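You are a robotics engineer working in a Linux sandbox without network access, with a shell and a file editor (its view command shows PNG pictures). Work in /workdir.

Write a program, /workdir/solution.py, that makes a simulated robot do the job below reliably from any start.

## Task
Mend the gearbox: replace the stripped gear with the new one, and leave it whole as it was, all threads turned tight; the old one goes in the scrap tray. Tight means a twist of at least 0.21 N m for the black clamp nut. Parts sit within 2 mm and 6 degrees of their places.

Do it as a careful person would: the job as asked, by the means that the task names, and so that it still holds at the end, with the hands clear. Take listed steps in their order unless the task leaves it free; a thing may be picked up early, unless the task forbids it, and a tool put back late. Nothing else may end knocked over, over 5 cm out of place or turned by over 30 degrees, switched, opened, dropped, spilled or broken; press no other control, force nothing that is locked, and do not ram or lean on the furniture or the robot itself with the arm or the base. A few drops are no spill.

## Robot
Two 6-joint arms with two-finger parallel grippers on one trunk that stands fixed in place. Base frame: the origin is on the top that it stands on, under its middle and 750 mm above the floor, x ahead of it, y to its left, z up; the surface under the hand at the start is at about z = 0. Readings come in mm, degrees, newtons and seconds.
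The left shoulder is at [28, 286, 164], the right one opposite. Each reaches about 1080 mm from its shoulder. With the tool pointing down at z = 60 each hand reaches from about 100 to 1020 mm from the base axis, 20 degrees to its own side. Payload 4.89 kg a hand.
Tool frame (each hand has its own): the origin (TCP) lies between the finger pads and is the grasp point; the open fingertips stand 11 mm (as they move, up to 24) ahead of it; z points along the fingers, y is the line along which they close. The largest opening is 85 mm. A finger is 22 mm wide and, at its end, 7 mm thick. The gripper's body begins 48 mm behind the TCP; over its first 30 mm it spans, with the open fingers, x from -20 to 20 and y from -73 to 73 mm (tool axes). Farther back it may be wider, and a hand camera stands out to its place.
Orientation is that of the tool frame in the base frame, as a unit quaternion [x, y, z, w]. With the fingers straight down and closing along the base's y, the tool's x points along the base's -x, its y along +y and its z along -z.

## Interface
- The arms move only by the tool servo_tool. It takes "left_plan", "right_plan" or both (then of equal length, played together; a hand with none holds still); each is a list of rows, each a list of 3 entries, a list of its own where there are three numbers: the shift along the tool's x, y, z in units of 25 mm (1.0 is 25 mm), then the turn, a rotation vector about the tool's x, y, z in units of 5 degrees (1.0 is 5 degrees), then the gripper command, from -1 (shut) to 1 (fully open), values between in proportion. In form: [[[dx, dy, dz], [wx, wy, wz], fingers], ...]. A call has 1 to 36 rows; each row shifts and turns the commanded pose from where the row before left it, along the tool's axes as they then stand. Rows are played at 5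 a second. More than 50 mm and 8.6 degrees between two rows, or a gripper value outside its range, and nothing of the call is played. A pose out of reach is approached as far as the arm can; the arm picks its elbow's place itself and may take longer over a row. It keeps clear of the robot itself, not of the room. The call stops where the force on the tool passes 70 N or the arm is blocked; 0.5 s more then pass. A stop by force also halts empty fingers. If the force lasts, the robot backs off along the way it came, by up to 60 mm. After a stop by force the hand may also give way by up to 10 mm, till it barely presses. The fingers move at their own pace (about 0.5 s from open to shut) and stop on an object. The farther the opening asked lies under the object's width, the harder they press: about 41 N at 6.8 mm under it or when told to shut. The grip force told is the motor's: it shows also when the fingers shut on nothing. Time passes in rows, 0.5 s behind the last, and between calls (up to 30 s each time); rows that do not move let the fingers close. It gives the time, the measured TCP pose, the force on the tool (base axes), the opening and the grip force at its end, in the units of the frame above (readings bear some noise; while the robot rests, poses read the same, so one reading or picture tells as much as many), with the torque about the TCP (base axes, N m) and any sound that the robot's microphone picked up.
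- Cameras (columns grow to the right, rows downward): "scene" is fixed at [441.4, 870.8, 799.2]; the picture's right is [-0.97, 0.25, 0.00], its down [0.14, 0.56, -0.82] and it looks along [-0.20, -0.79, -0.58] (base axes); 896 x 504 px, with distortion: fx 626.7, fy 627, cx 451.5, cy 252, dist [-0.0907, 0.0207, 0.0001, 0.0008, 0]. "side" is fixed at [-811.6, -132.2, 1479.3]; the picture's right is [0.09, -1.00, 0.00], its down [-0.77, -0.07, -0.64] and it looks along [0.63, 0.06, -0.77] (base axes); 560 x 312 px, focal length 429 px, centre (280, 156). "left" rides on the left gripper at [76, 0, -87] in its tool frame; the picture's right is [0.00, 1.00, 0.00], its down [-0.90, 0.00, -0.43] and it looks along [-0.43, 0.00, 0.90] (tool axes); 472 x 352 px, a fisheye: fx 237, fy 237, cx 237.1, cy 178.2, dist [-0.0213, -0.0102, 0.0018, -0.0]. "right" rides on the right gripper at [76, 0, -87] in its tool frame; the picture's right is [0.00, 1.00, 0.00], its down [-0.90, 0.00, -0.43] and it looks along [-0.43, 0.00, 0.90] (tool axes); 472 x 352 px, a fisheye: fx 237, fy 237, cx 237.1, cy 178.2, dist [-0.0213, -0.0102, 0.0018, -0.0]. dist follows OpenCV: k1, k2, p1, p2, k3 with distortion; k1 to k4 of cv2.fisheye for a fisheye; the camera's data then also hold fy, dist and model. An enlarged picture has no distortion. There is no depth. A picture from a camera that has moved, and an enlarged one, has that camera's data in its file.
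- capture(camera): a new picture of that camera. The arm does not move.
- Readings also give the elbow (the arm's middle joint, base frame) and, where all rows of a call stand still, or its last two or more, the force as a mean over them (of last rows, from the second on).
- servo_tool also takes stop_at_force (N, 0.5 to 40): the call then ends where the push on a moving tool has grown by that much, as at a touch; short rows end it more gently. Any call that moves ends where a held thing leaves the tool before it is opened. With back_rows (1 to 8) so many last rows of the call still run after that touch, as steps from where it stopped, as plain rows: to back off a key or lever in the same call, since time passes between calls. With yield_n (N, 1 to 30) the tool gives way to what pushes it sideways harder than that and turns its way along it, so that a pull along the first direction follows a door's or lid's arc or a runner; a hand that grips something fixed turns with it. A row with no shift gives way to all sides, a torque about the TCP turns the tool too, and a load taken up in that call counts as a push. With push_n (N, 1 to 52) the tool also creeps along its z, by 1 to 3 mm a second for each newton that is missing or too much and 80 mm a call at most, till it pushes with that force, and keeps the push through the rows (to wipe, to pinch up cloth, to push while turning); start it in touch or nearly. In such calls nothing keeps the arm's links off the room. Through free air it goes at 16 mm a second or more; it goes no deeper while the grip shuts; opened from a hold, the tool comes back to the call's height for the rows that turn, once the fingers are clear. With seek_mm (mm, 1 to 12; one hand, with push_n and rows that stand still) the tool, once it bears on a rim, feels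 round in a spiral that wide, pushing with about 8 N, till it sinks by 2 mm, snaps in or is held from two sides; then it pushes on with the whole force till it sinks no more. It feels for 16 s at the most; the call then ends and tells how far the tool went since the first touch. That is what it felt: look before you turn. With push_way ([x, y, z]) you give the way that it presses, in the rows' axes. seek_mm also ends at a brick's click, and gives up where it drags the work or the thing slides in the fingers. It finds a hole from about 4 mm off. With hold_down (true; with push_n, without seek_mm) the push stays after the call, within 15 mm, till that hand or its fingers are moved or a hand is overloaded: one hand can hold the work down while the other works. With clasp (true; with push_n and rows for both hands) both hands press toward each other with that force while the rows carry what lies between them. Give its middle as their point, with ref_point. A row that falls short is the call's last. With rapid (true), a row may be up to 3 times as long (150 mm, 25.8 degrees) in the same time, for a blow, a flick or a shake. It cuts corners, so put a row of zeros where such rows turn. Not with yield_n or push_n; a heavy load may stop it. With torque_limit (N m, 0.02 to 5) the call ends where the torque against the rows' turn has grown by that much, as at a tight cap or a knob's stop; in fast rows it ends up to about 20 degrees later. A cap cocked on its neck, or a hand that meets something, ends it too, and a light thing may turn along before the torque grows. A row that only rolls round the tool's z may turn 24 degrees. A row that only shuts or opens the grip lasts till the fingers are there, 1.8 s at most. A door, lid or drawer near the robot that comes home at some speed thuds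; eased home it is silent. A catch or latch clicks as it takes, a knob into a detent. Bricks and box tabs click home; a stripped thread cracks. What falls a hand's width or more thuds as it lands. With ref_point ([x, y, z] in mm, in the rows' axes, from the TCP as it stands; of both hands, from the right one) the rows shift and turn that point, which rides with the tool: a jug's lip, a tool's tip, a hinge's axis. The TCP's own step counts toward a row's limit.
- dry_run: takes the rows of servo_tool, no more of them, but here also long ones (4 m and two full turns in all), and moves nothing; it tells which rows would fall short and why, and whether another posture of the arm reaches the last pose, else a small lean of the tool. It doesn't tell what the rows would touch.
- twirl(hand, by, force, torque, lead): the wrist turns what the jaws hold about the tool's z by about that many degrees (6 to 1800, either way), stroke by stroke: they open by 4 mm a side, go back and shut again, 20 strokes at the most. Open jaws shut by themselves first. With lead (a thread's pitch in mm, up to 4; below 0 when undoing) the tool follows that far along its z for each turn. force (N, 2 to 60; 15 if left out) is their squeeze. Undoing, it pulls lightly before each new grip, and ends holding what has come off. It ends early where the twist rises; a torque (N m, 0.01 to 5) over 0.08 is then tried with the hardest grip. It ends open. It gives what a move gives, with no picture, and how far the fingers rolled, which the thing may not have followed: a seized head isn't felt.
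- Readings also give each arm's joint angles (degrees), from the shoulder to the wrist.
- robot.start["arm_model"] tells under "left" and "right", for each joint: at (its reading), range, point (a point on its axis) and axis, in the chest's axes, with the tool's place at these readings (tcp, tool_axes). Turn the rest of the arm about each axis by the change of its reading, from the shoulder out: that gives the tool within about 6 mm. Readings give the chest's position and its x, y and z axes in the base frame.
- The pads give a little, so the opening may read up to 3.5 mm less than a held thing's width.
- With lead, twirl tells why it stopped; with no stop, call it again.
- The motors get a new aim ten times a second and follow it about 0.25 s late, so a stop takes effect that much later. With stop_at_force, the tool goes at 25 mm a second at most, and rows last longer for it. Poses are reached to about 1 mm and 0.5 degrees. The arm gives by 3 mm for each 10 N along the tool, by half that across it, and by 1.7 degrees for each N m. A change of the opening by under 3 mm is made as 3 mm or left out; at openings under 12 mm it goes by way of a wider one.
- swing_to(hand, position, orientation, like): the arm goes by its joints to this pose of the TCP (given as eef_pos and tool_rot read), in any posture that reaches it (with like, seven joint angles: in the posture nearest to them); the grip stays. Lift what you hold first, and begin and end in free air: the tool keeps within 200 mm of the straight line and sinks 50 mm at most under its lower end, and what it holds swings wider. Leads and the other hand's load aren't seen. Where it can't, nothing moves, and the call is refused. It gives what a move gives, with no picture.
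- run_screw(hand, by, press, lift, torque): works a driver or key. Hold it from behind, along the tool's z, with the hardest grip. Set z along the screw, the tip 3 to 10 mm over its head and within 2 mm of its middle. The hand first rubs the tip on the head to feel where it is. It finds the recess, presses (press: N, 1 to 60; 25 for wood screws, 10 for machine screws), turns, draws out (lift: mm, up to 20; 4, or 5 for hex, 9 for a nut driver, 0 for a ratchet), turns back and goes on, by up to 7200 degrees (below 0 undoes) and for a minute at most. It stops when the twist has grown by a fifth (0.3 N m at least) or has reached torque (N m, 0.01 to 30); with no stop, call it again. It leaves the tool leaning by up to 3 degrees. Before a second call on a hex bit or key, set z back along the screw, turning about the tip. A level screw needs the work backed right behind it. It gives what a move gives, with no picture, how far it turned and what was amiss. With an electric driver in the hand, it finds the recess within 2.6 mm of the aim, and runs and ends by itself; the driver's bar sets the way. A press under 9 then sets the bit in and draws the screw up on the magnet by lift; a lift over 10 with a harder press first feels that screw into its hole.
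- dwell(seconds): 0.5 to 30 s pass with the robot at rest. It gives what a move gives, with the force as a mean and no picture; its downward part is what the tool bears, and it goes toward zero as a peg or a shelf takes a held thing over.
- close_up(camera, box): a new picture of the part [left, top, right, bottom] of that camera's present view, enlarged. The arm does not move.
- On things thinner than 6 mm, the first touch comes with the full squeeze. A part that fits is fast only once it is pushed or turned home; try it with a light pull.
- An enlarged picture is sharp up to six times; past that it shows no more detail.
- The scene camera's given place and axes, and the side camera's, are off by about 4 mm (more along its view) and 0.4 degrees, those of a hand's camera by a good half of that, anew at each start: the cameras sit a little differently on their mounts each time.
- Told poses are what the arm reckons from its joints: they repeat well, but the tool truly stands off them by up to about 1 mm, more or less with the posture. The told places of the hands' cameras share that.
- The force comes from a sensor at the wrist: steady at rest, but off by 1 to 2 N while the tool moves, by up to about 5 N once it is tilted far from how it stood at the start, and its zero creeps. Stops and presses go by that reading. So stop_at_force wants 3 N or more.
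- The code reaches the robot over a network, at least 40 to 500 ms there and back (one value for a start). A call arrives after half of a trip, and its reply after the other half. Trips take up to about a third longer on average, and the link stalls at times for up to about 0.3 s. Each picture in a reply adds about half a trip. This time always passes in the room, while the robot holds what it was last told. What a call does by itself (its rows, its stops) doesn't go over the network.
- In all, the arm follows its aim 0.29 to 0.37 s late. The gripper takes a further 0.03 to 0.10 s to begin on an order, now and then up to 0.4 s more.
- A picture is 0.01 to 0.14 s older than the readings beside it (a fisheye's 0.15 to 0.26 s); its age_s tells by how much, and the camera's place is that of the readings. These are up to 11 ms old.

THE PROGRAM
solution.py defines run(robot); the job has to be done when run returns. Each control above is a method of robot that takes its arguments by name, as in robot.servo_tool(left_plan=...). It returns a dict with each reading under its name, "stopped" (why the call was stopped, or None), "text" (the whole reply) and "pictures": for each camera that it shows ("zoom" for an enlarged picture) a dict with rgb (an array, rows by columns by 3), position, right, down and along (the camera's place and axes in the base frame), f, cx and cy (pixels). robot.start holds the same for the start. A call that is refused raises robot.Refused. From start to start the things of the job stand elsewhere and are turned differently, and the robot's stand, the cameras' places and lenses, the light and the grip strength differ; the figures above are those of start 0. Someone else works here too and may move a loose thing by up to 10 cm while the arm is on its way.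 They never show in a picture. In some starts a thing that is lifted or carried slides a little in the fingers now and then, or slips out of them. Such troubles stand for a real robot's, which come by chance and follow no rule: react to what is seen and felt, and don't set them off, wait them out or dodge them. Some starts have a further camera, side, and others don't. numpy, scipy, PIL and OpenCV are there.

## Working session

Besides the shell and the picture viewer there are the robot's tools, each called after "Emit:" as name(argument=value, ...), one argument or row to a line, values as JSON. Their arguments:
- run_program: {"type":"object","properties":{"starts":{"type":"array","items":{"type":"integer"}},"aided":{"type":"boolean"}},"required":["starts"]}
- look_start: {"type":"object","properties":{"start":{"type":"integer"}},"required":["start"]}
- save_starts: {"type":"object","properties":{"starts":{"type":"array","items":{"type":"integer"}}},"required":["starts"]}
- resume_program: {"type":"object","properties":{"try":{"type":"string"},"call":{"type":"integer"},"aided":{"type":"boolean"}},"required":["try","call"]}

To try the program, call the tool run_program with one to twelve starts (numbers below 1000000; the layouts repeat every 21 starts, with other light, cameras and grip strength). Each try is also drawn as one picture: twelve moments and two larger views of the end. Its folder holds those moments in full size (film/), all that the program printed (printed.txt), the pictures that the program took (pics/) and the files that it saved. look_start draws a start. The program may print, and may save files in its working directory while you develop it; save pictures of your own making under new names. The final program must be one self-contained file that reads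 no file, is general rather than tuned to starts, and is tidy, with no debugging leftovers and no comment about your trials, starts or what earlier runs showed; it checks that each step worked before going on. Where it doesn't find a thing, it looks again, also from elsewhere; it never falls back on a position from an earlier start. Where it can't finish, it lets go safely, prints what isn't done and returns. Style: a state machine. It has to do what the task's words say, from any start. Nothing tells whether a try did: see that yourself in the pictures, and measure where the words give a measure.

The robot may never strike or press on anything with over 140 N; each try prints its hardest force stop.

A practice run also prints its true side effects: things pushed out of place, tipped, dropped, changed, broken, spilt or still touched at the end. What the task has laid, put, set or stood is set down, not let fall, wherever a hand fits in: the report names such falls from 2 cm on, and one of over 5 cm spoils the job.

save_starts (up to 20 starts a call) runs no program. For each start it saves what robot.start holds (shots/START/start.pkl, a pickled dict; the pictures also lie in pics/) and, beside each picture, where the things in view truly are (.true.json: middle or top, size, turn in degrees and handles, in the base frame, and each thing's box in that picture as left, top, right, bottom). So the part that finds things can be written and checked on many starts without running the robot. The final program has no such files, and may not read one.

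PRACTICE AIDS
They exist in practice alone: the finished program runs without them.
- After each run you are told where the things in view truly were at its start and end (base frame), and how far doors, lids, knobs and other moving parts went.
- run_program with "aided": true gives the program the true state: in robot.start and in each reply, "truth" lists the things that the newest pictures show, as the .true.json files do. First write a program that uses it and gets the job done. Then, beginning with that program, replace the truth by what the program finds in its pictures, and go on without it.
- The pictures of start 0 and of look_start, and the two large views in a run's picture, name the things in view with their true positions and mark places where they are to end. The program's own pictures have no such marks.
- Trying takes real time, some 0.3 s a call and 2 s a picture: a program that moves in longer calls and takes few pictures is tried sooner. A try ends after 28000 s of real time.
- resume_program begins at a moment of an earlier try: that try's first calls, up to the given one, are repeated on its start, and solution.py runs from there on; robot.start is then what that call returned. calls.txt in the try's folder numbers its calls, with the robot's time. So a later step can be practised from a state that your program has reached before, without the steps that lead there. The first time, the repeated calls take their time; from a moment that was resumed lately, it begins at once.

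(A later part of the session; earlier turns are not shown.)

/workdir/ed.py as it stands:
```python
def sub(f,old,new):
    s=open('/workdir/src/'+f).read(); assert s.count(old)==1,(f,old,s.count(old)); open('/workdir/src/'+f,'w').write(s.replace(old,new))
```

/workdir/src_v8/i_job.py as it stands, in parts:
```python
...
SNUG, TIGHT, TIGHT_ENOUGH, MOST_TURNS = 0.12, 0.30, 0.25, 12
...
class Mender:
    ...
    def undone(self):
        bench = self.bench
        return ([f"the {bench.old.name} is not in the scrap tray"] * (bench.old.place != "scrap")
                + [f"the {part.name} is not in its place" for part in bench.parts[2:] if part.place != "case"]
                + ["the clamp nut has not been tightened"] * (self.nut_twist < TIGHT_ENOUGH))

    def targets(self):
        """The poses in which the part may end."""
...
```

View /workdir/runs/037_start665/film.png

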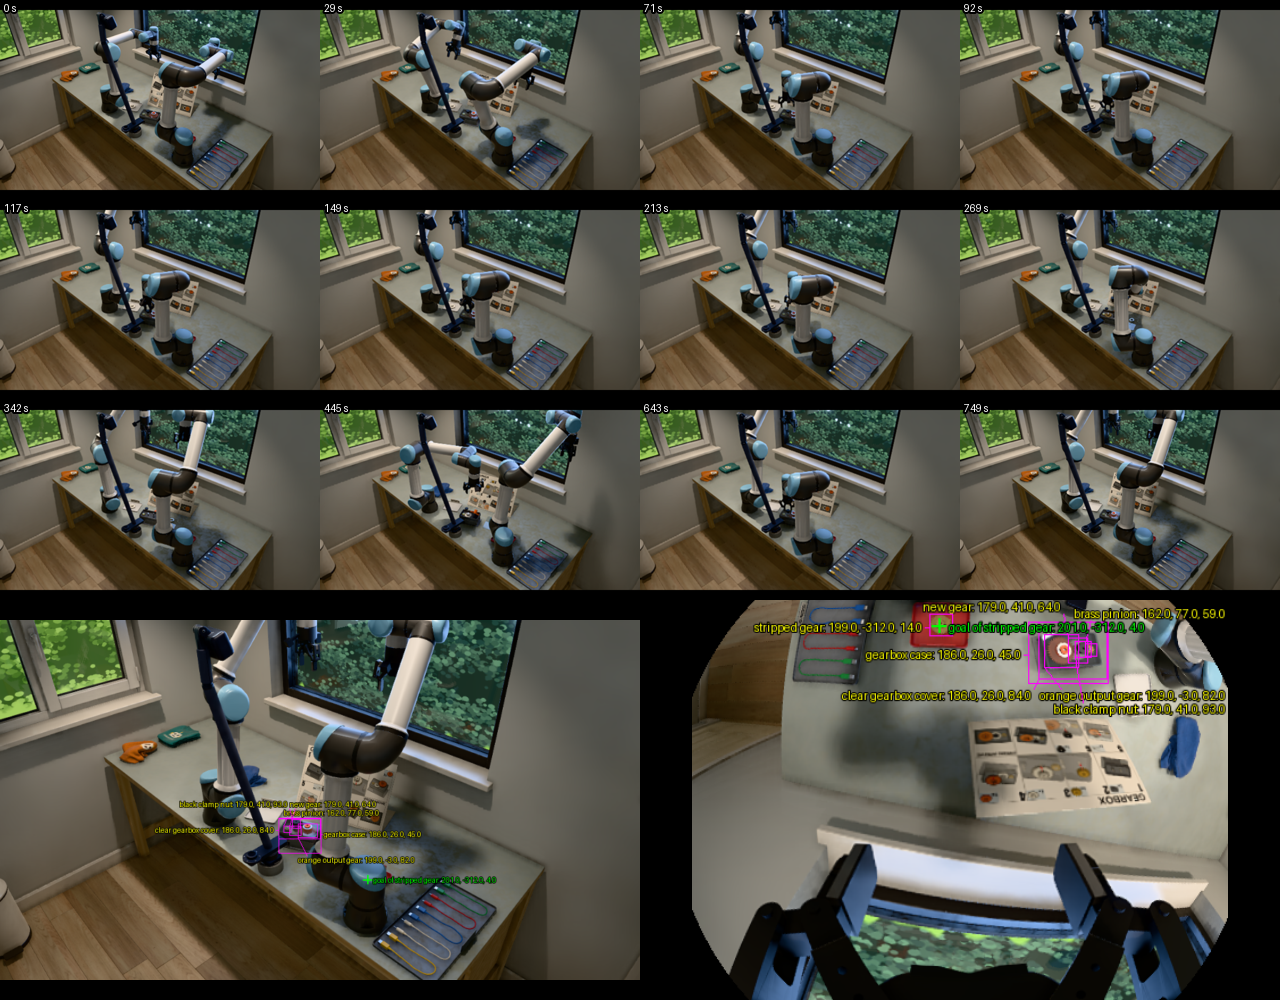

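View /workdir/runs/037_start663/film.png

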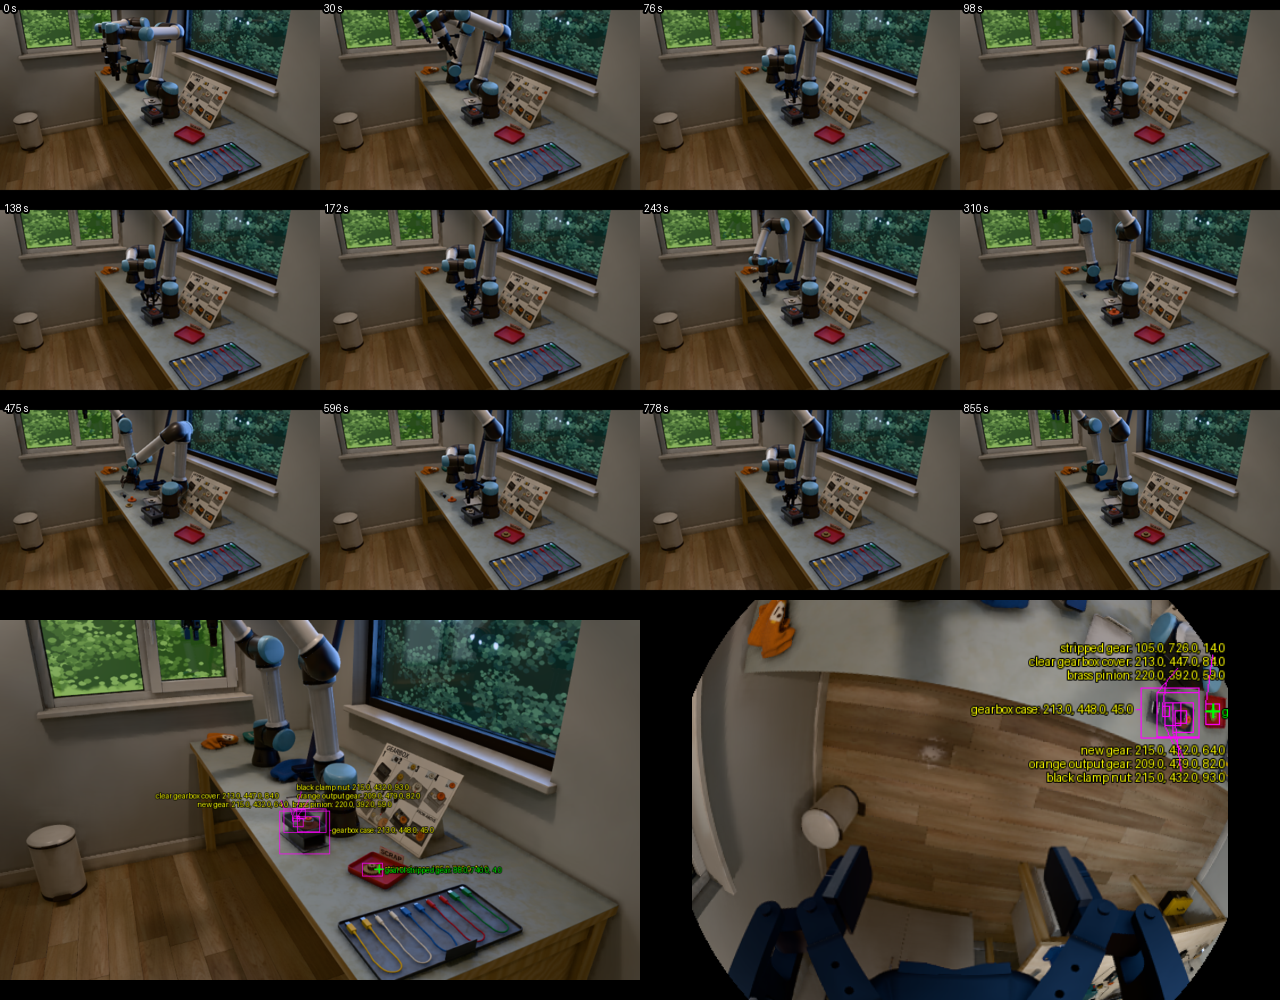

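View /workdir/runs/037_start666/film.png

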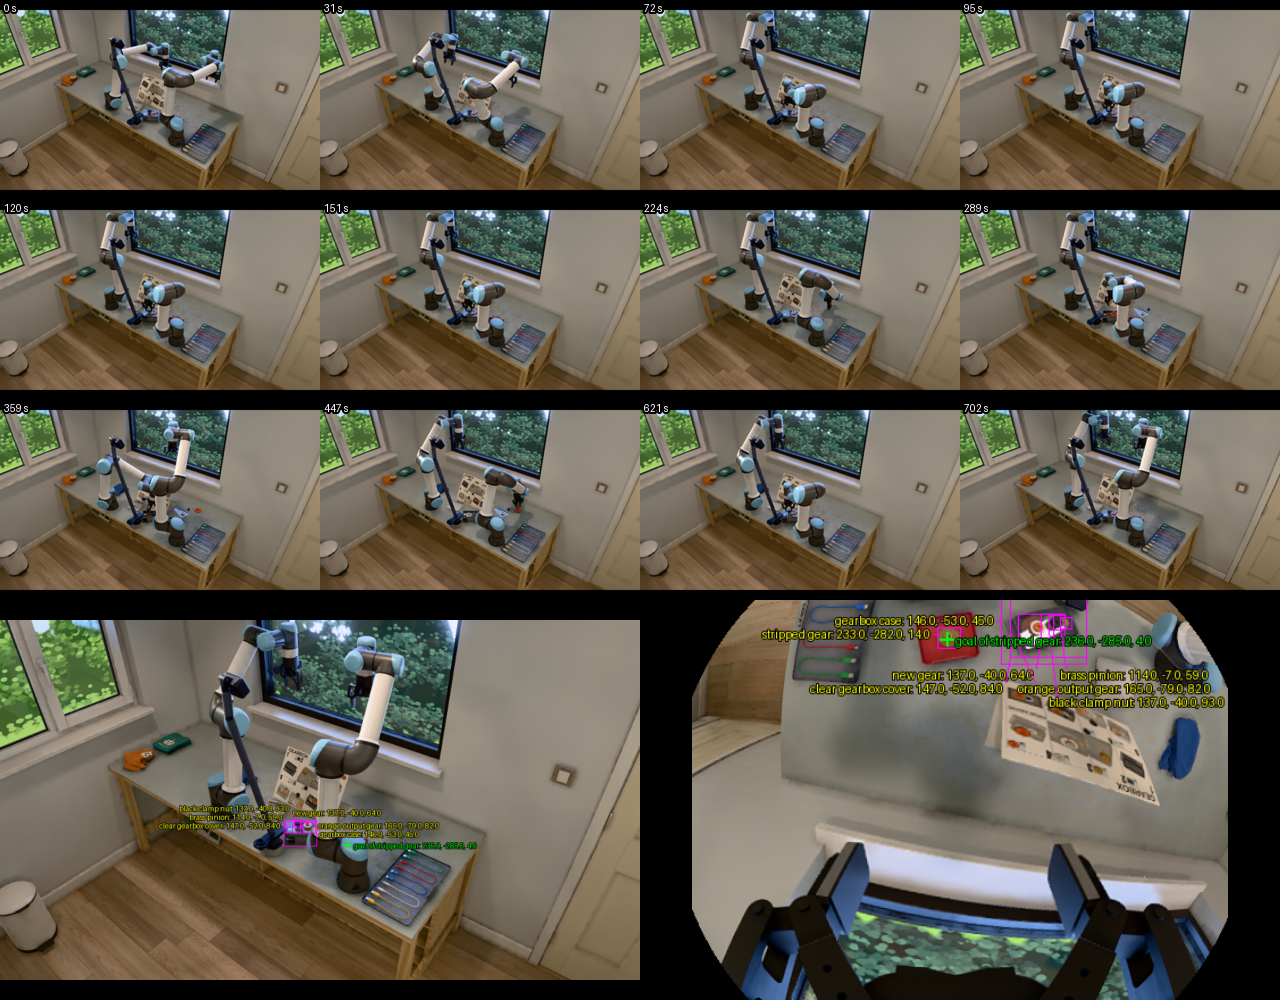

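```bash
cd /workdir && ls runs/037_start665 runs/037_start665/film; head -5 runs/037_start665/calls.txt | cut -c1-250; grep -l -i -E "thud|crack" runs/037_*/calls.txt
```

```text
runs/037_start665:
calls.txt
film
film.png
pics
printed.txt
solution.py

runs/037_start665/film:
00_0s.png
01_29s.png
02_71s.png
03_92s.png
04_117s.png
05_149s.png
06_213s.png
07_269s.png
08_342s.png
09_445s.png
10_643s.png
11_749s.png
1 1.6 s servo_tool
2 2.9 s servo_tool
3 3.1 s dry_run
4 6.4 s servo_tool
5 6.4 s capture
```

Emit:
run_program(
  starts=[670,671,672,673,674,675,676,677,678,682,684,685],
)

```text
start 670: the program ran to its end; ended at 609 s after 303 calls; force stops 0; side effects: none; picture: runs/038_start670/film.png
truly, at the start (base frame, mm): gearbox case middle [197.0, 3.0, 45.0], turned -107.0 degrees; brass pinion middle [213.0, 57.0, 59.0], turned -107.0 degrees; new gear middle [206.0, 229.0, 14.0], turned -107.0 degrees; orange output gear middle [188.0, -27.0, 82.0], turned -107.0 degrees; clear gearbox cover middle [197.0, 3.0, 84.0], turned -107.0 degrees; black clamp nut middle [202.0, 18.0, 93.0], turned -107.0 degrees; stripped gear middle [202.0, 18.0, 64.0], turned -107.0 degrees; gears scrap top [222.0, -291.0, 4.0], turned -87.0 degrees; gearbox leaflet middle [472.0, 109.0, 133.0], turned -93.0 degrees; spares tray middle [209.0, 227.0, 21.0], turned -107.0 degrees
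truly, at the end (base frame, mm): gearbox case middle [196.0, 2.0, 45.0], turned -107.0 degrees; brass pinion middle [213.0, 56.0, 59.0], turned -107.0 degrees; new gear middle [201.0, 18.0, 64.0], turned -107.0 degrees; orange output gear middle [187.0, -28.0, 82.0], turned 73.0 degrees; clear gearbox cover middle [197.0, 3.0, 84.0], turned -108.0 degrees; black clamp nut middle [201.0, 18.0, 93.0], turned -153.0 degrees; stripped gear middle [218.0, -296.0, 14.0], turned -90.0 degrees; gears scrap top [222.0, -291.0, 4.0], turned -87.0 degrees
The gearbox is mended; its nut was turned to 0.32 N m.

start 671: the program ran to its end; ended at 651 s after 328 calls; force stops 0; side effects: none; picture: runs/038_start671/film.png
truly, at the start (base frame, mm): gearbox case middle [251.0, 20.0, 45.0], turned -98.0 degrees; brass pinion middle [258.0, 76.0, 59.0], turned -98.0 degrees; new gear middle [214.0, 241.0, 14.0], turned -70.0 degrees; orange output gear middle [246.0, -11.0, 82.0], turned -98.0 degrees; clear gearbox cover middle [251.0, 20.0, 84.0], turned -98.0 degrees; black clamp nut middle [253.0, 36.0, 93.0], turned -98.0 degrees; stripped gear middle [253.0, 36.0, 64.0], turned -98.0 degrees; gears scrap top [208.0, -291.0, 4.0], turned -73.0 degrees; gearbox leaflet middle [437.0, 66.0, 133.0], turned -87.0 degrees; spares tray middle [218.0, 242.0, 21.0], turned -70.0 degrees
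truly, at the end (base frame, mm): gearbox case middle [250.0, 19.0, 45.0], turned -98.0 degrees; brass pinion middle [257.0, 75.0, 59.0], turned -98.0 degrees; new gear middle [252.0, 36.0, 64.0], turned -97.0 degrees; orange output gear middle [245.0, -12.0, 82.0], turned -98.0 degrees; clear gearbox cover middle [250.0, 20.0, 84.0], turned -98.0 degrees; black clamp nut middle [252.0, 35.0, 93.0], turned -74.0 degrees; stripped gear middle [207.0, -299.0, 14.0], turned 167.0 degrees; gears scrap top [209.0, -291.0, 4.0], turned -73.0 degrees
The gearbox is mended; its nut was turned to 0.32 N m.

start 672: the program ran to its end; ended at 752 s after 451 calls; force stops 0; side effects: none; picture: runs/038_start672/film.png
truly, at the start (base frame, mm): gearbox case middle [142.0, -8.0, 45.0], turned -72.0 degrees; new gear middle [238.0, 250.0, 14.0], turned -83.0 degrees; orange output gear middle [152.0, -38.0, 82.0], turned -72.0 degrees; clear gearbox cover middle [142.0, -8.0, 84.0], turned -72.0 degrees; black clamp nut middle [137.0, 7.0, 93.0], turned -72.0 degrees; stripped gear middle [137.0, 7.0, 64.0], turned -72.0 degrees; gears scrap top [212.0, -373.0, 4.0], turned -73.0 degrees; gearbox leaflet middle [468.0, -90.0, 133.0], turned -99.0 degrees; green plug middle [376.0, -597.0, 11.0], turned -180.0 degrees; green plug middle [332.0, -597.0, 11.0], turned 180.0 degrees; scrap tray middle [212.0, -373.0, 26.0], turned -73.0 degrees; red plug middle [294.0, -598.0, 10.0], turned 180.0 degrees; red plug middle [250.0, -598.0, 10.0], turned -180.0 degrees; spares tray middle [242.0, 251.0, 21.0], turned -83.0 degrees
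truly, at the end (base frame, mm): gearbox case middle [133.0, -12.0, 45.0], turned -61.0 degrees; brass pinion middle [105.0, 36.0, 59.0], turned -61.0 degrees; new gear middle [125.0, 2.0, 64.0], turned -60.0 degrees; orange output gear middle [149.0, -40.0, 82.0], turned -61.0 degrees; clear gearbox cover middle [133.0, -12.0, 84.0], turned -61.0 degrees; black clamp nut middle [125.0, 2.0, 93.0], turned -115.0 degrees; stripped gear middle [215.0, -357.0, 14.0], turned -13.0 degrees; gears scrap top [212.0, -373.0, 4.0], turned -73.0 degrees
approach: the gearbox is not where it was expected
The gearbox is mended; its nut was turned to 0.35 N m.

start 673: the program ran to its end; ended at 633 s after 325 calls; force stops 0; side effects: none; picture: runs/038_start673/film.png
truly, at the start (base frame, mm): gearbox case middle [199.0, 56.0, 45.0], turned -116.0 degrees; brass pinion middle [224.0, 106.0, 59.0], turned -116.0 degrees; new gear middle [206.0, 311.0, 14.0], turned -89.0 degrees; orange output gear middle [185.0, 27.0, 82.0], turned -116.0 degrees; clear gearbox cover middle [199.0, 56.0, 84.0], turned -116.0 degrees; black clamp nut middle [206.0, 70.0, 93.0], turned -116.0 degrees; stripped gear middle [206.0, 70.0, 64.0], turned -116.0 degrees; gears scrap top [230.0, -295.0, 4.0], turned -64.0 degrees; gearbox leaflet middle [435.0, 66.0, 133.0], turned -91.0 degrees; blue t-shirt middle [311.0, 572.0, 28.0], its own corners (two of the hem, then the upper outer ends) [[252.0, 520.0, 2.0], [290.0, 608.0, 1.0], [369.0, 508.0, 1.0], [327.0, 525.0, 37.0]], the middle of its top edge [335.0, 535.0, 29.0], 22% lying open; spares tray middle [210.0, 311.0, 21.0], turned -89.0 degrees
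truly, at the end (base frame, mm): gearbox case middle [198.0, 55.0, 45.0], turned -116.0 degrees; brass pinion middle [223.0, 105.0, 59.0], turned -116.0 degrees; new gear middle [206.0, 69.0, 64.0], turned -117.0 degrees; orange output gear middle [184.0, 26.0, 82.0], turned -106.0 degrees; clear gearbox cover middle [198.0, 55.0, 84.0], turned -117.0 degrees; black clamp nut middle [205.0, 69.0, 93.0], turned -143.0 degrees; stripped gear middle [249.0, -310.0, 14.0], turned -124.0 degrees; gears scrap top [230.0, -295.0, 4.0], turned -64.0 degrees
The gearbox is mended; its nut was turned to 0.31 N m.

start 674: the program crashed; ended at 610 s after 297 calls; force stops 0; side effects: none; picture: runs/038_start674/film.png
truly, at the start (base frame, mm): gearbox case middle [208.0, 21.0, 45.0], turned -73.0 degrees; brass pinion middle [192.0, 75.0, 59.0], turned -73.0 degrees; new gear middle [207.0, 235.0, 14.0], turned -108.0 degrees; orange output gear middle [218.0, -9.0, 82.0], turned -73.0 degrees; clear gearbox cover middle [208.0, 21.0, 84.0], turned -73.0 degrees; black clamp nut middle [203.0, 36.0, 93.0], turned -73.0 degrees; stripped gear middle [203.0, 36.0, 64.0], turned -73.0 degrees; gears scrap top [203.0, -343.0, 4.0], turned -94.0 degrees; gearbox leaflet middle [470.0, 9.0, 133.0], turned -85.0 degrees; scrap tray middle [203.0, -343.0, 26.0], turned -94.0 degrees; blue t-shirt middle [311.0, 522.0, 28.0], its own corners (two of the hem, then the upper outer ends) [[252.0, 470.0, 2.0], [290.0, 558.0, 1.0], [369.0, 458.0, 1.0], [327.0, 475.0, 37.0]], the middle of its top edge [335.0, 485.0, 29.0], 22% lying open; spares tray middle [211.0, 233.0, 21.0], turned -108.0 degrees
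truly, at the end (base frame, mm): gearbox case middle [207.0, 20.0, 45.0], turned -72.0 degrees; brass pinion middle [190.0, 74.0, 59.0], turned -72.0 degrees; new gear middle [202.0, 36.0, 64.0], turned -162.0 degrees; orange output gear middle [217.0, -10.0, 82.0], turned -73.0 degrees; clear gearbox cover middle [207.0, 21.0, 84.0], turned -73.0 degrees; black clamp nut middle [203.0, 36.0, 93.0], turned -141.0 degrees; stripped gear middle [214.0, -323.0, 14.0], turned -155.0 degrees; spares tray middle [211.0, 233.0, 21.0], turned -108.0 degrees; gearbox leaflet middle [470.0, 9.0, 133.0], turned -85.0 degrees; scrap tray middle [203.0, -343.0, 26.0], turned -94.0 degrees
Traceback (most recent call last):
  File "solution.py", line 2132, in run
    Mender(robot).run()
    ~~~~~~~~~~~~~~~~~^^
  File "solution.py", line 1612, in run
    state = state()
  File "solution.py", line 1684, in choose
    if self.giving_up or not self.undone():
                             ~~~~~~~~~~~^^
  File "solution.py", line 1707, in undone
    + ["the clamp nut has not been tightened"] * (self.nut_twist < TIGHT_ENOUGH))
      ~~~~~~~~~~~~~~~~~~~~~~~~~~~~~~~~~~~~~~~~~^~~~~~~~~~~~~~~~~~~~~~~~~~~~~~~~~
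TypeError: can't multiply sequence by non-int of type 'numpy.bool'

start 675: the program ran to its end; ended at 631 s after 385 calls; force stops 0; side effects: none; picture: runs/038_start675/film.png
truly, at the start (base frame, mm): gearbox case middle [153.0, -75.0, 45.0], turned -86.0 degrees; brass pinion middle [149.0, -19.0, 59.0], turned -86.0 degrees; new gear middle [205.0, 223.0, 14.0], turned -124.0 degrees; orange output gear middle [156.0, -107.0, 82.0], turned -86.0 degrees; clear gearbox cover middle [153.0, -75.0, 84.0], turned -86.0 degrees; black clamp nut middle [152.0, -59.0, 93.0], turned -86.0 degrees; stripped gear middle [152.0, -59.0, 64.0], turned -86.0 degrees; gears scrap top [198.0, -375.0, 4.0], turned -96.0 degrees; gearbox leaflet middle [468.0, -100.0, 133.0], turned -77.0 degrees; green plug middle [376.0, -646.0, 11.0], turned -180.0 degrees; green plug middle [332.0, -646.0, 11.0], turned 180.0 degrees; red plug middle [294.0, -648.0, 10.0], turned -180.0 degrees; green lead middle [354.0, -748.0, 7.0]; red plug middle [250.0, -648.0, 10.0], turned -180.0 degrees
truly, at the end (base frame, mm): gearbox case middle [152.0, -72.0, 45.0], turned -86.0 degrees; brass pinion middle [148.0, -16.0, 59.0], turned -86.0 degrees; new gear middle [150.0, -56.0, 64.0], turned -86.0 degrees; orange output gear middle [154.0, -104.0, 82.0], turned -176.0 degrees; clear gearbox cover middle [151.0, -72.0, 84.0], turned -86.0 degrees; black clamp nut middle [151.0, -56.0, 93.0], turned -149.0 degrees; stripped gear middle [210.0, -353.0, 14.0], turned -101.0 degrees; gears scrap top [198.0, -375.0, 4.0], turned -96.0 degrees
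The gearbox is mended; its nut was turned to 0.34 N m.

start 676: the program ran to its end; ended at 656 s after 372 calls; force stops 0; side effects: none; picture: runs/038_start676/film.png
truly, at the start (base frame, mm): gearbox case middle [178.0, 22.0, 45.0], turned -39.0 degrees; brass pinion middle [135.0, 57.0, 59.0], turned -39.0 degrees; new gear middle [294.0, 294.0, 14.0], turned -85.0 degrees; orange output gear middle [203.0, 2.0, 82.0], turned -39.0 degrees; clear gearbox cover middle [178.0, 22.0, 84.0], turned -39.0 degrees; black clamp nut middle [166.0, 32.0, 93.0], turned -39.0 degrees; stripped gear middle [166.0, 32.0, 64.0], turned -39.0 degrees; gears scrap top [242.0, -329.0, 4.0], turned -65.0 degrees; gearbox leaflet middle [463.0, -37.0, 133.0], turned -89.0 degrees
truly, at the end (base frame, mm): gearbox case middle [178.0, 21.0, 45.0], turned -39.0 degrees; brass pinion middle [134.0, 56.0, 59.0], turned -39.0 degrees; new gear middle [165.0, 31.0, 64.0], turned -129.0 degrees; orange output gear middle [203.0, 1.0, 82.0], turned -39.0 degrees; clear gearbox cover middle [178.0, 20.0, 84.0], turned -39.0 degrees; black clamp nut middle [165.0, 31.0, 93.0], turned -140.0 degrees; stripped gear middle [238.0, -326.0, 14.0], turned -63.0 degrees; gears scrap top [242.0, -329.0, 4.0], turned -65.0 degrees
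The gearbox is mended; its nut was turned to 0.42 N m.

start 677: the program ran to its end; ended at 566 s after 313 calls; force stops 0; side effects: none; picture: runs/038_start677/film.png
truly, at the start (base frame, mm): gearbox case middle [193.0, -38.0, 45.0], turned -108.0 degrees; brass pinion middle [210.0, 15.0, 59.0], turned -108.0 degrees; new gear middle [217.0, 178.0, 14.0], turned -89.0 degrees; orange output gear middle [183.0, -69.0, 82.0], turned -108.0 degrees; clear gearbox cover middle [193.0, -38.0, 84.0], turned -108.0 degrees; black clamp nut middle [198.0, -23.0, 93.0], turned -108.0 degrees; stripped gear middle [198.0, -23.0, 64.0], turned -108.0 degrees; gears scrap top [212.0, -426.0, 4.0], turned -77.0 degrees; gearbox leaflet middle [445.0, -159.0, 133.0], turned -91.0 degrees; green plug middle [376.0, -646.0, 11.0], turned -180.0 degrees; green plug middle [332.0, -646.0, 11.0], turned 180.0 degrees
truly, at the end (base frame, mm): gearbox case middle [193.0, -37.0, 45.0], turned -108.0 degrees; brass pinion middle [210.0, 16.0, 59.0], turned -108.0 degrees; new gear middle [198.0, -22.0, 64.0], turned -108.0 degrees; orange output gear middle [183.0, -68.0, 82.0], turned -18.0 degrees; clear gearbox cover middle [193.0, -38.0, 84.0], turned -108.0 degrees; black clamp nut middle [198.0, -22.0, 93.0], turned 139.0 degrees; stripped gear middle [213.0, -402.0, 14.0], turned -138.0 degrees; gears scrap top [212.0, -426.0, 4.0], turned -77.0 degrees
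The gearbox is mended; its nut was turned to 0.32 N m.

start 678: the program ran to its end; ended at 655 s after 370 calls; force stops 0; side effects: none; picture: runs/038_start678/film.png
truly, at the start (base frame, mm): gearbox case middle [153.0, 11.0, 45.0], turned -59.0 degrees; new gear middle [241.0, 251.0, 14.0], turned -94.0 degrees; orange output gear middle [170.0, -16.0, 82.0], turned -59.0 degrees; clear gearbox cover middle [153.0, 11.0, 84.0], turned -59.0 degrees; black clamp nut middle [145.0, 25.0, 93.0], turned -59.0 degrees; stripped gear middle [145.0, 25.0, 64.0], turned -59.0 degrees; gears scrap top [216.0, -292.0, 4.0], turned -70.0 degrees; gearbox leaflet middle [452.0, -87.0, 133.0], turned -88.0 degrees; scrap tray middle [216.0, -292.0, 26.0], turned -70.0 degrees; spares tray middle [245.0, 251.0, 21.0], turned -94.0 degrees
truly, at the end (base frame, mm): gearbox case middle [143.0, 5.0, 45.0], turned -51.0 degrees; brass pinion middle [107.0, 49.0, 59.0], turned -50.0 degrees; new gear middle [132.0, 18.0, 64.0], turned -141.0 degrees; orange output gear middle [162.0, -19.0, 82.0], turned -51.0 degrees; clear gearbox cover middle [142.0, 5.0, 84.0], turned -51.0 degrees; black clamp nut middle [132.0, 18.0, 93.0], turned -82.0 degrees; stripped gear middle [215.0, -294.0, 14.0], turned -131.0 degrees; gears scrap top [216.0, -292.0, 4.0], turned -70.0 degrees
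The gearbox is mended; its nut was turned to 0.33 N m.

start 682: the program ran to its end; ended at 670 s after 362 calls; force stops 0; side effects: none; picture: runs/038_start682/film.png
truly, at the start (base frame, mm): gearbox case middle [208.0, -298.0, 45.0], turned -54.0 degrees; brass pinion middle [174.0, -253.0, 59.0], turned -54.0 degrees; new gear middle [233.0, -20.0, 14.0], turned -93.0 degrees; orange output gear middle [227.0, -324.0, 82.0], turned -54.0 degrees; clear gearbox cover middle [208.0, -298.0, 84.0], turned -54.0 degrees; black clamp nut middle [198.0, -286.0, 93.0], turned -54.0 degrees; stripped gear middle [198.0, -286.0, 64.0], turned -54.0 degrees; gears scrap top [198.0, -607.0, 4.0], turned -110.0 degrees; gearbox leaflet middle [482.0, -312.0, 133.0], turned -72.0 degrees; spares tray middle [237.0, -21.0, 21.0], turned -93.0 degrees; scrap tray middle [198.0, -607.0, 26.0], turned -110.0 degrees; blue t-shirt middle [311.0, 272.0, 28.0], its own corners (two of the hem, then the upper outer ends) [[252.0, 220.0, 2.0], [290.0, 308.0, 1.0], [369.0, 208.0, 1.0], [327.0, 225.0, 37.0]], the middle of its top edge [335.0, 235.0, 29.0], 22% lying open
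truly, at the end (base frame, mm): gearbox case middle [207.0, -297.0, 45.0], turned -54.0 degrees; brass pinion middle [174.0, -252.0, 59.0], turned -54.0 degrees; new gear middle [198.0, -284.0, 64.0], turned -54.0 degrees; orange output gear middle [226.0, -323.0, 82.0], turned -54.0 degrees; clear gearbox cover middle [207.0, -298.0, 84.0], turned -54.0 degrees; black clamp nut middle [198.0, -285.0, 93.0], turned -18.0 degrees; stripped gear middle [197.0, -614.0, 14.0], turned -110.0 degrees; gears scrap top [198.0, -607.0, 4.0], turned -110.0 degrees
The gearbox is mended; its nut was turned to 0.35 N m.

start 684: the program ran to its end; ended at 1259 s after 567 calls; force stops 0; side effects: none; picture: runs/038_start684/film.png
truly, at the start (base frame, mm): gearbox case middle [214.0, 450.0, 45.0], turned 97.0 degrees; brass pinion middle [221.0, 395.0, 59.0], turned 97.0 degrees; new gear middle [93.0, 162.0, 14.0], turned 84.0 degrees; orange output gear middle [210.0, 482.0, 82.0], turned 97.0 degrees; clear gearbox cover middle [214.0, 450.0, 84.0], turned 97.0 degrees; black clamp nut middle [216.0, 435.0, 93.0], turned 97.0 degrees; stripped gear middle [216.0, 435.0, 64.0], turned 97.0 degrees; gears scrap top [88.0, 740.0, 4.0], turned 112.0 degrees
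truly, at the end (base frame, mm): gearbox case middle [213.0, 449.0, 45.0], turned 98.0 degrees; brass pinion middle [220.0, 393.0, 59.0], turned 93.0 degrees; new gear middle [215.0, 433.0, 64.0], turned -171.0 degrees; orange output gear middle [208.0, 480.0, 82.0], turned 17.0 degrees; clear gearbox cover middle [212.0, 449.0, 84.0], turned 97.0 degrees; black clamp nut middle [215.0, 433.0, 93.0], turned 147.0 degrees; stripped gear middle [110.0, 729.0, 14.0], turned -129.0 degrees; gears scrap top [88.0, 740.0, 4.0], turned 112.0 degrees
lift: the output gear slipped out of the fingers
approach: the output gear is not where it was expected
set_down: the output gear slipped out of the fingers
take: the output gear is not where it was expected
The gearbox is mended; its nut was turned to 0.31 N m.

start 685: the program ran to its end; ended at 865 s after 465 calls; force stops 0; side effects: none; picture: runs/038_start685/film.png
truly, at the start (base frame, mm): gearbox case middle [246.0, -289.0, 45.0], turned -97.0 degrees; brass pinion middle [253.0, -233.0, 59.0], turned -97.0 degrees; new gear middle [214.0, -92.0, 14.0], turned -86.0 degrees; orange output gear middle [242.0, -321.0, 82.0], turned -97.0 degrees; clear gearbox cover middle [246.0, -289.0, 84.0], turned -97.0 degrees; black clamp nut middle [248.0, -273.0, 93.0], turned -97.0 degrees; stripped gear middle [248.0, -273.0, 64.0], turned -97.0 degrees; gears scrap top [231.0, -629.0, 4.0], turned -113.0 degrees; gearbox leaflet middle [470.0, -330.0, 133.0], turned -97.0 degrees; spares tray middle [218.0, -92.0, 21.0], turned -86.0 degrees; scrap tray middle [231.0, -629.0, 26.0], turned -113.0 degrees; blue t-shirt middle [310.0, 272.0, 28.0], its own corners (two of the hem, then the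 upper outer ends) [[252.0, 220.0, 2.0], [289.0, 308.0, 1.0], [369.0, 208.0, 1.0], [327.0, 225.0, 37.0]], the middle of its top edge [335.0, 235.0, 29.0], 22% lying open
truly, at the end (base frame, mm): gearbox case middle [245.0, -287.0, 45.0], turned -97.0 degrees; brass pinion middle [252.0, -231.0, 59.0], turned -97.0 degrees; new gear middle [247.0, -271.0, 64.0], turned -97.0 degrees; orange output gear middle [241.0, -319.0, 82.0], turned -7.0 degrees; clear gearbox cover middle [245.0, -287.0, 84.0], turned -97.0 degrees; black clamp nut middle [247.0, -271.0, 93.0], turned -66.0 degrees; stripped gear middle [240.0, -650.0, 14.0], turned -113.0 degrees; gears scrap top [231.0, -629.0, 4.0], turned -113.0 degrees
take: the stripped gear is not where it was expected
The gearbox is mended; its nut was turned to 0.33 N m.
```

```bash
cd /workdir && grep -n -E "\] \* " src/*.py && python3 - <<'E'
from ed import sub
sub('i_job.py','''        bench = self.bench
        return ([f"the {bench.old.name} is not in the scrap tray"] * (bench.old.place != "scrap")
                + [f"the {part.name} is not in its place" for part in bench.parts[2:] if part.place != "case"]
                + ["the clamp nut has not been tightened"] * (self.nut_twist < TIGHT_ENOUGH))
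''','''        bench = self.bench
        checks = [(bench.old.place == "scrap", f"the {bench.old.name} is not in the scrap tray"),
                  *((part.place == "case", f"the {part.name} is not in its place") for part in bench.parts[2:]),
                  (self.nut_twist > TIGHT_ENOUGH, "the clamp nut has not been tightened")]
        return [complaint for done, complaint in checks if not done]
''')
E
./build.sh; cat st.sh
```

```text
src/c_edges.py:82:    return spots, along[:, ::-1] * [1, -1]
src/c_edges.py:88:    line = (spots[:, None] + steps[None, :, None] * across[:, None]).astype(np.float32)
src/c_edges.py:89:    profile = sum(cv2.remap(view.tone, *np.moveaxis(line + np.float32(k * across[:, None, ::-1] * [1, -1]), -1, 0),
src/c_edges.py:97:    return offset, here[pick] * (merit[pick] > 0)
src/c_edges.py:118:    spread = np.array([*leeway, *(mount_leeway or [0] * 6)], float)
src/d_things.py:187:        sheets = [grid(part.pose[:3, 3] * [1, 1, 0], 70, 5), carried(self.case.pose, grid(floor * UP, (75, 45), 5))]
src/d_things.py:205:            sheets = [self.scrap, self.spares] + [self.cover] * (self.cover.place == "table")
src/d_things.py:248:        self.cells = self.floor[:, :, None] + np.arange(0, self.TALLEST + 100, self.CELL)[:, None] * UP
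src/e_arm.py:50:        link = unit((axis * out).sum(1)[:, None] * UP - axis[:, 2:] * out)
src/f_hand.py:207:        reach = int(np.clip(self.lens.data["f"] * np.arctan(half / length(local)), 30, size[1] / 2))
src/g_plan.py:12:    return shift(*-by * unit(tool[:3, 0] * [1, 1, 0])) @ hovering(tool)
src/g_plan.py:111:        rests = np.array([other.aim] * int(other.aim[2, 3] > 410) + list(self.rests(other)))
src/h_eyes.py:216:        seen = np.concatenate([pose[:3, 3] - thing.pose[2, 3] * UP for pose in poses])
src/i_job.py:119:        return ([f"the {bench.old.name} is not in the scrap tray"] * (bench.old.place != "scrap")
src/i_job.py:121:                + ["the clamp nut has not been tightened"] * (self.nut_twist < TIGHT_ENOUGH))
src/i_job.py:133:        return [stood_off(tool, self.part.stand_off)] * (self.goal == "case") + [hovering(tool), tool]
src/i_job.py:211:        way = unit(UP - tool[2, 1] * tool[:3, 1])
src/i_job.py:378:            self.planner.failed += [(hand, tool)] * 2
src/i_job.py:439:            hand.press([hand.aim] * 3, 6, seek_mm=3)
src/i_job.py:447:            hand.press([hand.aim] * 2, 6)
src/i_job.py:457:            hand.press([hand.aim] * 3, 8, seek_mm=4)
2205 solution.py
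#!/bin/bash
# st.sh run_start from to : log lines between call numbers
f=$(ls -d /workdir/runs/${1/_/_start})/log.txt
awk -F/ -v a=$2 -v b=$3 '$1+0>=a && $1+0<=b' $f | sed 's/   */ /g; s/stop_at_force/saf/' | sed "s#head pan.*\]##" | cut -c1-${4:-230}
```

Emit:
run_program(
  starts=[674,672,684,663],
  aided=true,
)

```text
start 674: the program ran to its end; ended at 609 s after 314 calls; force stops 0; side effects: none; picture: runs/039_start674/film.png
truly, at the start (base frame, mm): gearbox case middle [208.0, 21.0, 45.0], turned -73.0 degrees; brass pinion middle [192.0, 75.0, 59.0], turned -73.0 degrees; new gear middle [207.0, 235.0, 14.0], turned -108.0 degrees; orange output gear middle [218.0, -9.0, 82.0], turned -73.0 degrees; clear gearbox cover middle [208.0, 21.0, 84.0], turned -73.0 degrees; black clamp nut middle [203.0, 36.0, 93.0], turned -73.0 degrees; stripped gear middle [203.0, 36.0, 64.0], turned -73.0 degrees; gears scrap top [203.0, -343.0, 4.0], turned -94.0 degrees; gearbox leaflet middle [470.0, 9.0, 133.0], turned -85.0 degrees; scrap tray middle [203.0, -343.0, 26.0], turned -94.0 degrees; blue t-shirt middle [311.0, 522.0, 28.0], its own corners (two of the hem, then the upper outer ends) [[252.0, 470.0, 2.0], [290.0, 558.0, 1.0], [369.0, 458.0, 1.0], [327.0, 475.0, 37.0]], the middle of its top edge [335.0, 485.0, 29.0], 22% lying open; spares tray middle [211.0, 233.0, 21.0], turned -108.0 degrees
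truly, at the end (base frame, mm): gearbox case middle [207.0, 20.0, 45.0], turned -72.0 degrees; brass pinion middle [190.0, 73.0, 59.0], turned -72.0 degrees; new gear middle [202.0, 35.0, 64.0], turned -162.0 degrees; orange output gear middle [217.0, -11.0, 82.0], turned -72.0 degrees; clear gearbox cover middle [207.0, 20.0, 84.0], turned -72.0 degrees; black clamp nut middle [202.0, 35.0, 93.0], turned -22.0 degrees; stripped gear middle [214.0, -323.0, 14.0], turned -93.0 degrees; gears scrap top [203.0, -343.0, 4.0], turned -94.0 degrees
take: the output gear is not where it was expected
The gearbox is mended; its nut was turned to 0.37 N m.

start 672: the program ran to its end; ended at 684 s after 419 calls; force stops 0; side effects: none; picture: runs/039_start672/film.png
truly, at the start (base frame, mm): gearbox case middle [142.0, -8.0, 45.0], turned -72.0 degrees; new gear middle [238.0, 250.0, 14.0], turned -83.0 degrees; orange output gear middle [152.0, -38.0, 82.0], turned -72.0 degrees; clear gearbox cover middle [142.0, -8.0, 84.0], turned -72.0 degrees; black clamp nut middle [137.0, 7.0, 93.0], turned -72.0 degrees; stripped gear middle [137.0, 7.0, 64.0], turned -72.0 degrees; gears scrap top [212.0, -373.0, 4.0], turned -73.0 degrees; gearbox leaflet middle [468.0, -90.0, 133.0], turned -99.0 degrees; green plug middle [376.0, -597.0, 11.0], turned -180.0 degrees; green plug middle [332.0, -597.0, 11.0], turned 180.0 degrees; scrap tray middle [212.0, -373.0, 26.0], turned -73.0 degrees; red plug middle [294.0, -598.0, 10.0], turned 180.0 degrees; red plug middle [250.0, -598.0, 10.0], turned -180.0 degrees; spares tray middle [242.0, 251.0, 21.0], turned -83.0 degrees
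truly, at the end (base frame, mm): gearbox case middle [138.0, -9.0, 45.0], turned -70.0 degrees; brass pinion middle [119.0, 44.0, 59.0], turned -70.0 degrees; new gear middle [133.0, 6.0, 64.0], turned -70.0 degrees; orange output gear middle [149.0, -39.0, 82.0], turned -70.0 degrees; clear gearbox cover middle [138.0, -9.0, 84.0], turned -70.0 degrees; black clamp nut middle [133.0, 6.0, 93.0], turned -99.0 degrees; stripped gear middle [216.0, -356.0, 14.0], turned -13.0 degrees; gears scrap top [212.0, -373.0, 4.0], turned -73.0 degrees
The gearbox is mended; its nut was turned to 0.32 N m.

start 684: the program ran to its end; ended at 888 s after 458 calls; force stops 0; side effects: none; picture: runs/039_start684/film.png
truly, at the start (base frame, mm): gearbox case middle [214.0, 450.0, 45.0], turned 97.0 degrees; brass pinion middle [221.0, 395.0, 59.0], turned 97.0 degrees; new gear middle [93.0, 162.0, 14.0], turned 84.0 degrees; orange output gear middle [210.0, 482.0, 82.0], turned 97.0 degrees; clear gearbox cover middle [214.0, 450.0, 84.0], turned 97.0 degrees; black clamp nut middle [216.0, 435.0, 93.0], turned 97.0 degrees; stripped gear middle [216.0, 435.0, 64.0], turned 97.0 degrees; gears scrap top [88.0, 740.0, 4.0], turned 112.0 degrees
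truly, at the end (base frame, mm): gearbox case middle [213.0, 448.0, 45.0], turned 97.0 degrees; brass pinion middle [220.0, 393.0, 59.0], turned 97.0 degrees; new gear middle [215.0, 433.0, 64.0], turned -173.0 degrees; orange output gear middle [209.0, 480.0, 82.0], turned 97.0 degrees; clear gearbox cover middle [213.0, 449.0, 84.0], turned 97.0 degrees; black clamp nut middle [215.0, 432.0, 93.0], turned 72.0 degrees; stripped gear middle [103.0, 727.0, 14.0], turned -67.0 degrees; gears scrap top [88.0, 740.0, 4.0], turned 112.0 degrees
The gearbox is mended; its nut was turned to 0.34 N m.

start 663: the program ran to its end; ended at 747 s after 467 calls; force stops 0; side effects: none; picture: runs/039_start663/film.png
truly, at the start (base frame, mm): gearbox case middle [214.0, 450.0, 45.0], turned 97.0 degrees; brass pinion middle [221.0, 395.0, 59.0], turned 97.0 degrees; new gear middle [93.0, 162.0, 14.0], turned 84.0 degrees; orange output gear middle [210.0, 482.0, 82.0], turned 97.0 degrees; clear gearbox cover middle [214.0, 450.0, 84.0], turned 97.0 degrees; black clamp nut middle [216.0, 435.0, 93.0], turned 97.0 degrees; stripped gear middle [216.0, 435.0, 64.0], turned 97.0 degrees; gears scrap top [88.0, 740.0, 4.0], turned 112.0 degrees
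truly, at the end (base frame, mm): gearbox case middle [213.0, 449.0, 45.0], turned 97.0 degrees; brass pinion middle [221.0, 393.0, 59.0], turned 93.0 degrees; new gear middle [215.0, 433.0, 64.0], turned -171.0 degrees; orange output gear middle [209.0, 480.0, 82.0], turned 96.0 degrees; clear gearbox cover middle [214.0, 448.0, 84.0], turned 97.0 degrees; black clamp nut middle [215.0, 433.0, 93.0], turned 175.0 degrees; stripped gear middle [106.0, 728.0, 14.0], turned -68.0 degrees; gears scrap top [88.0, 740.0, 4.0], turned 112.0 degrees
take: the clamp nut is not where it was expected
The gearbox is mended; its nut was turned to 0.31 N m.
```

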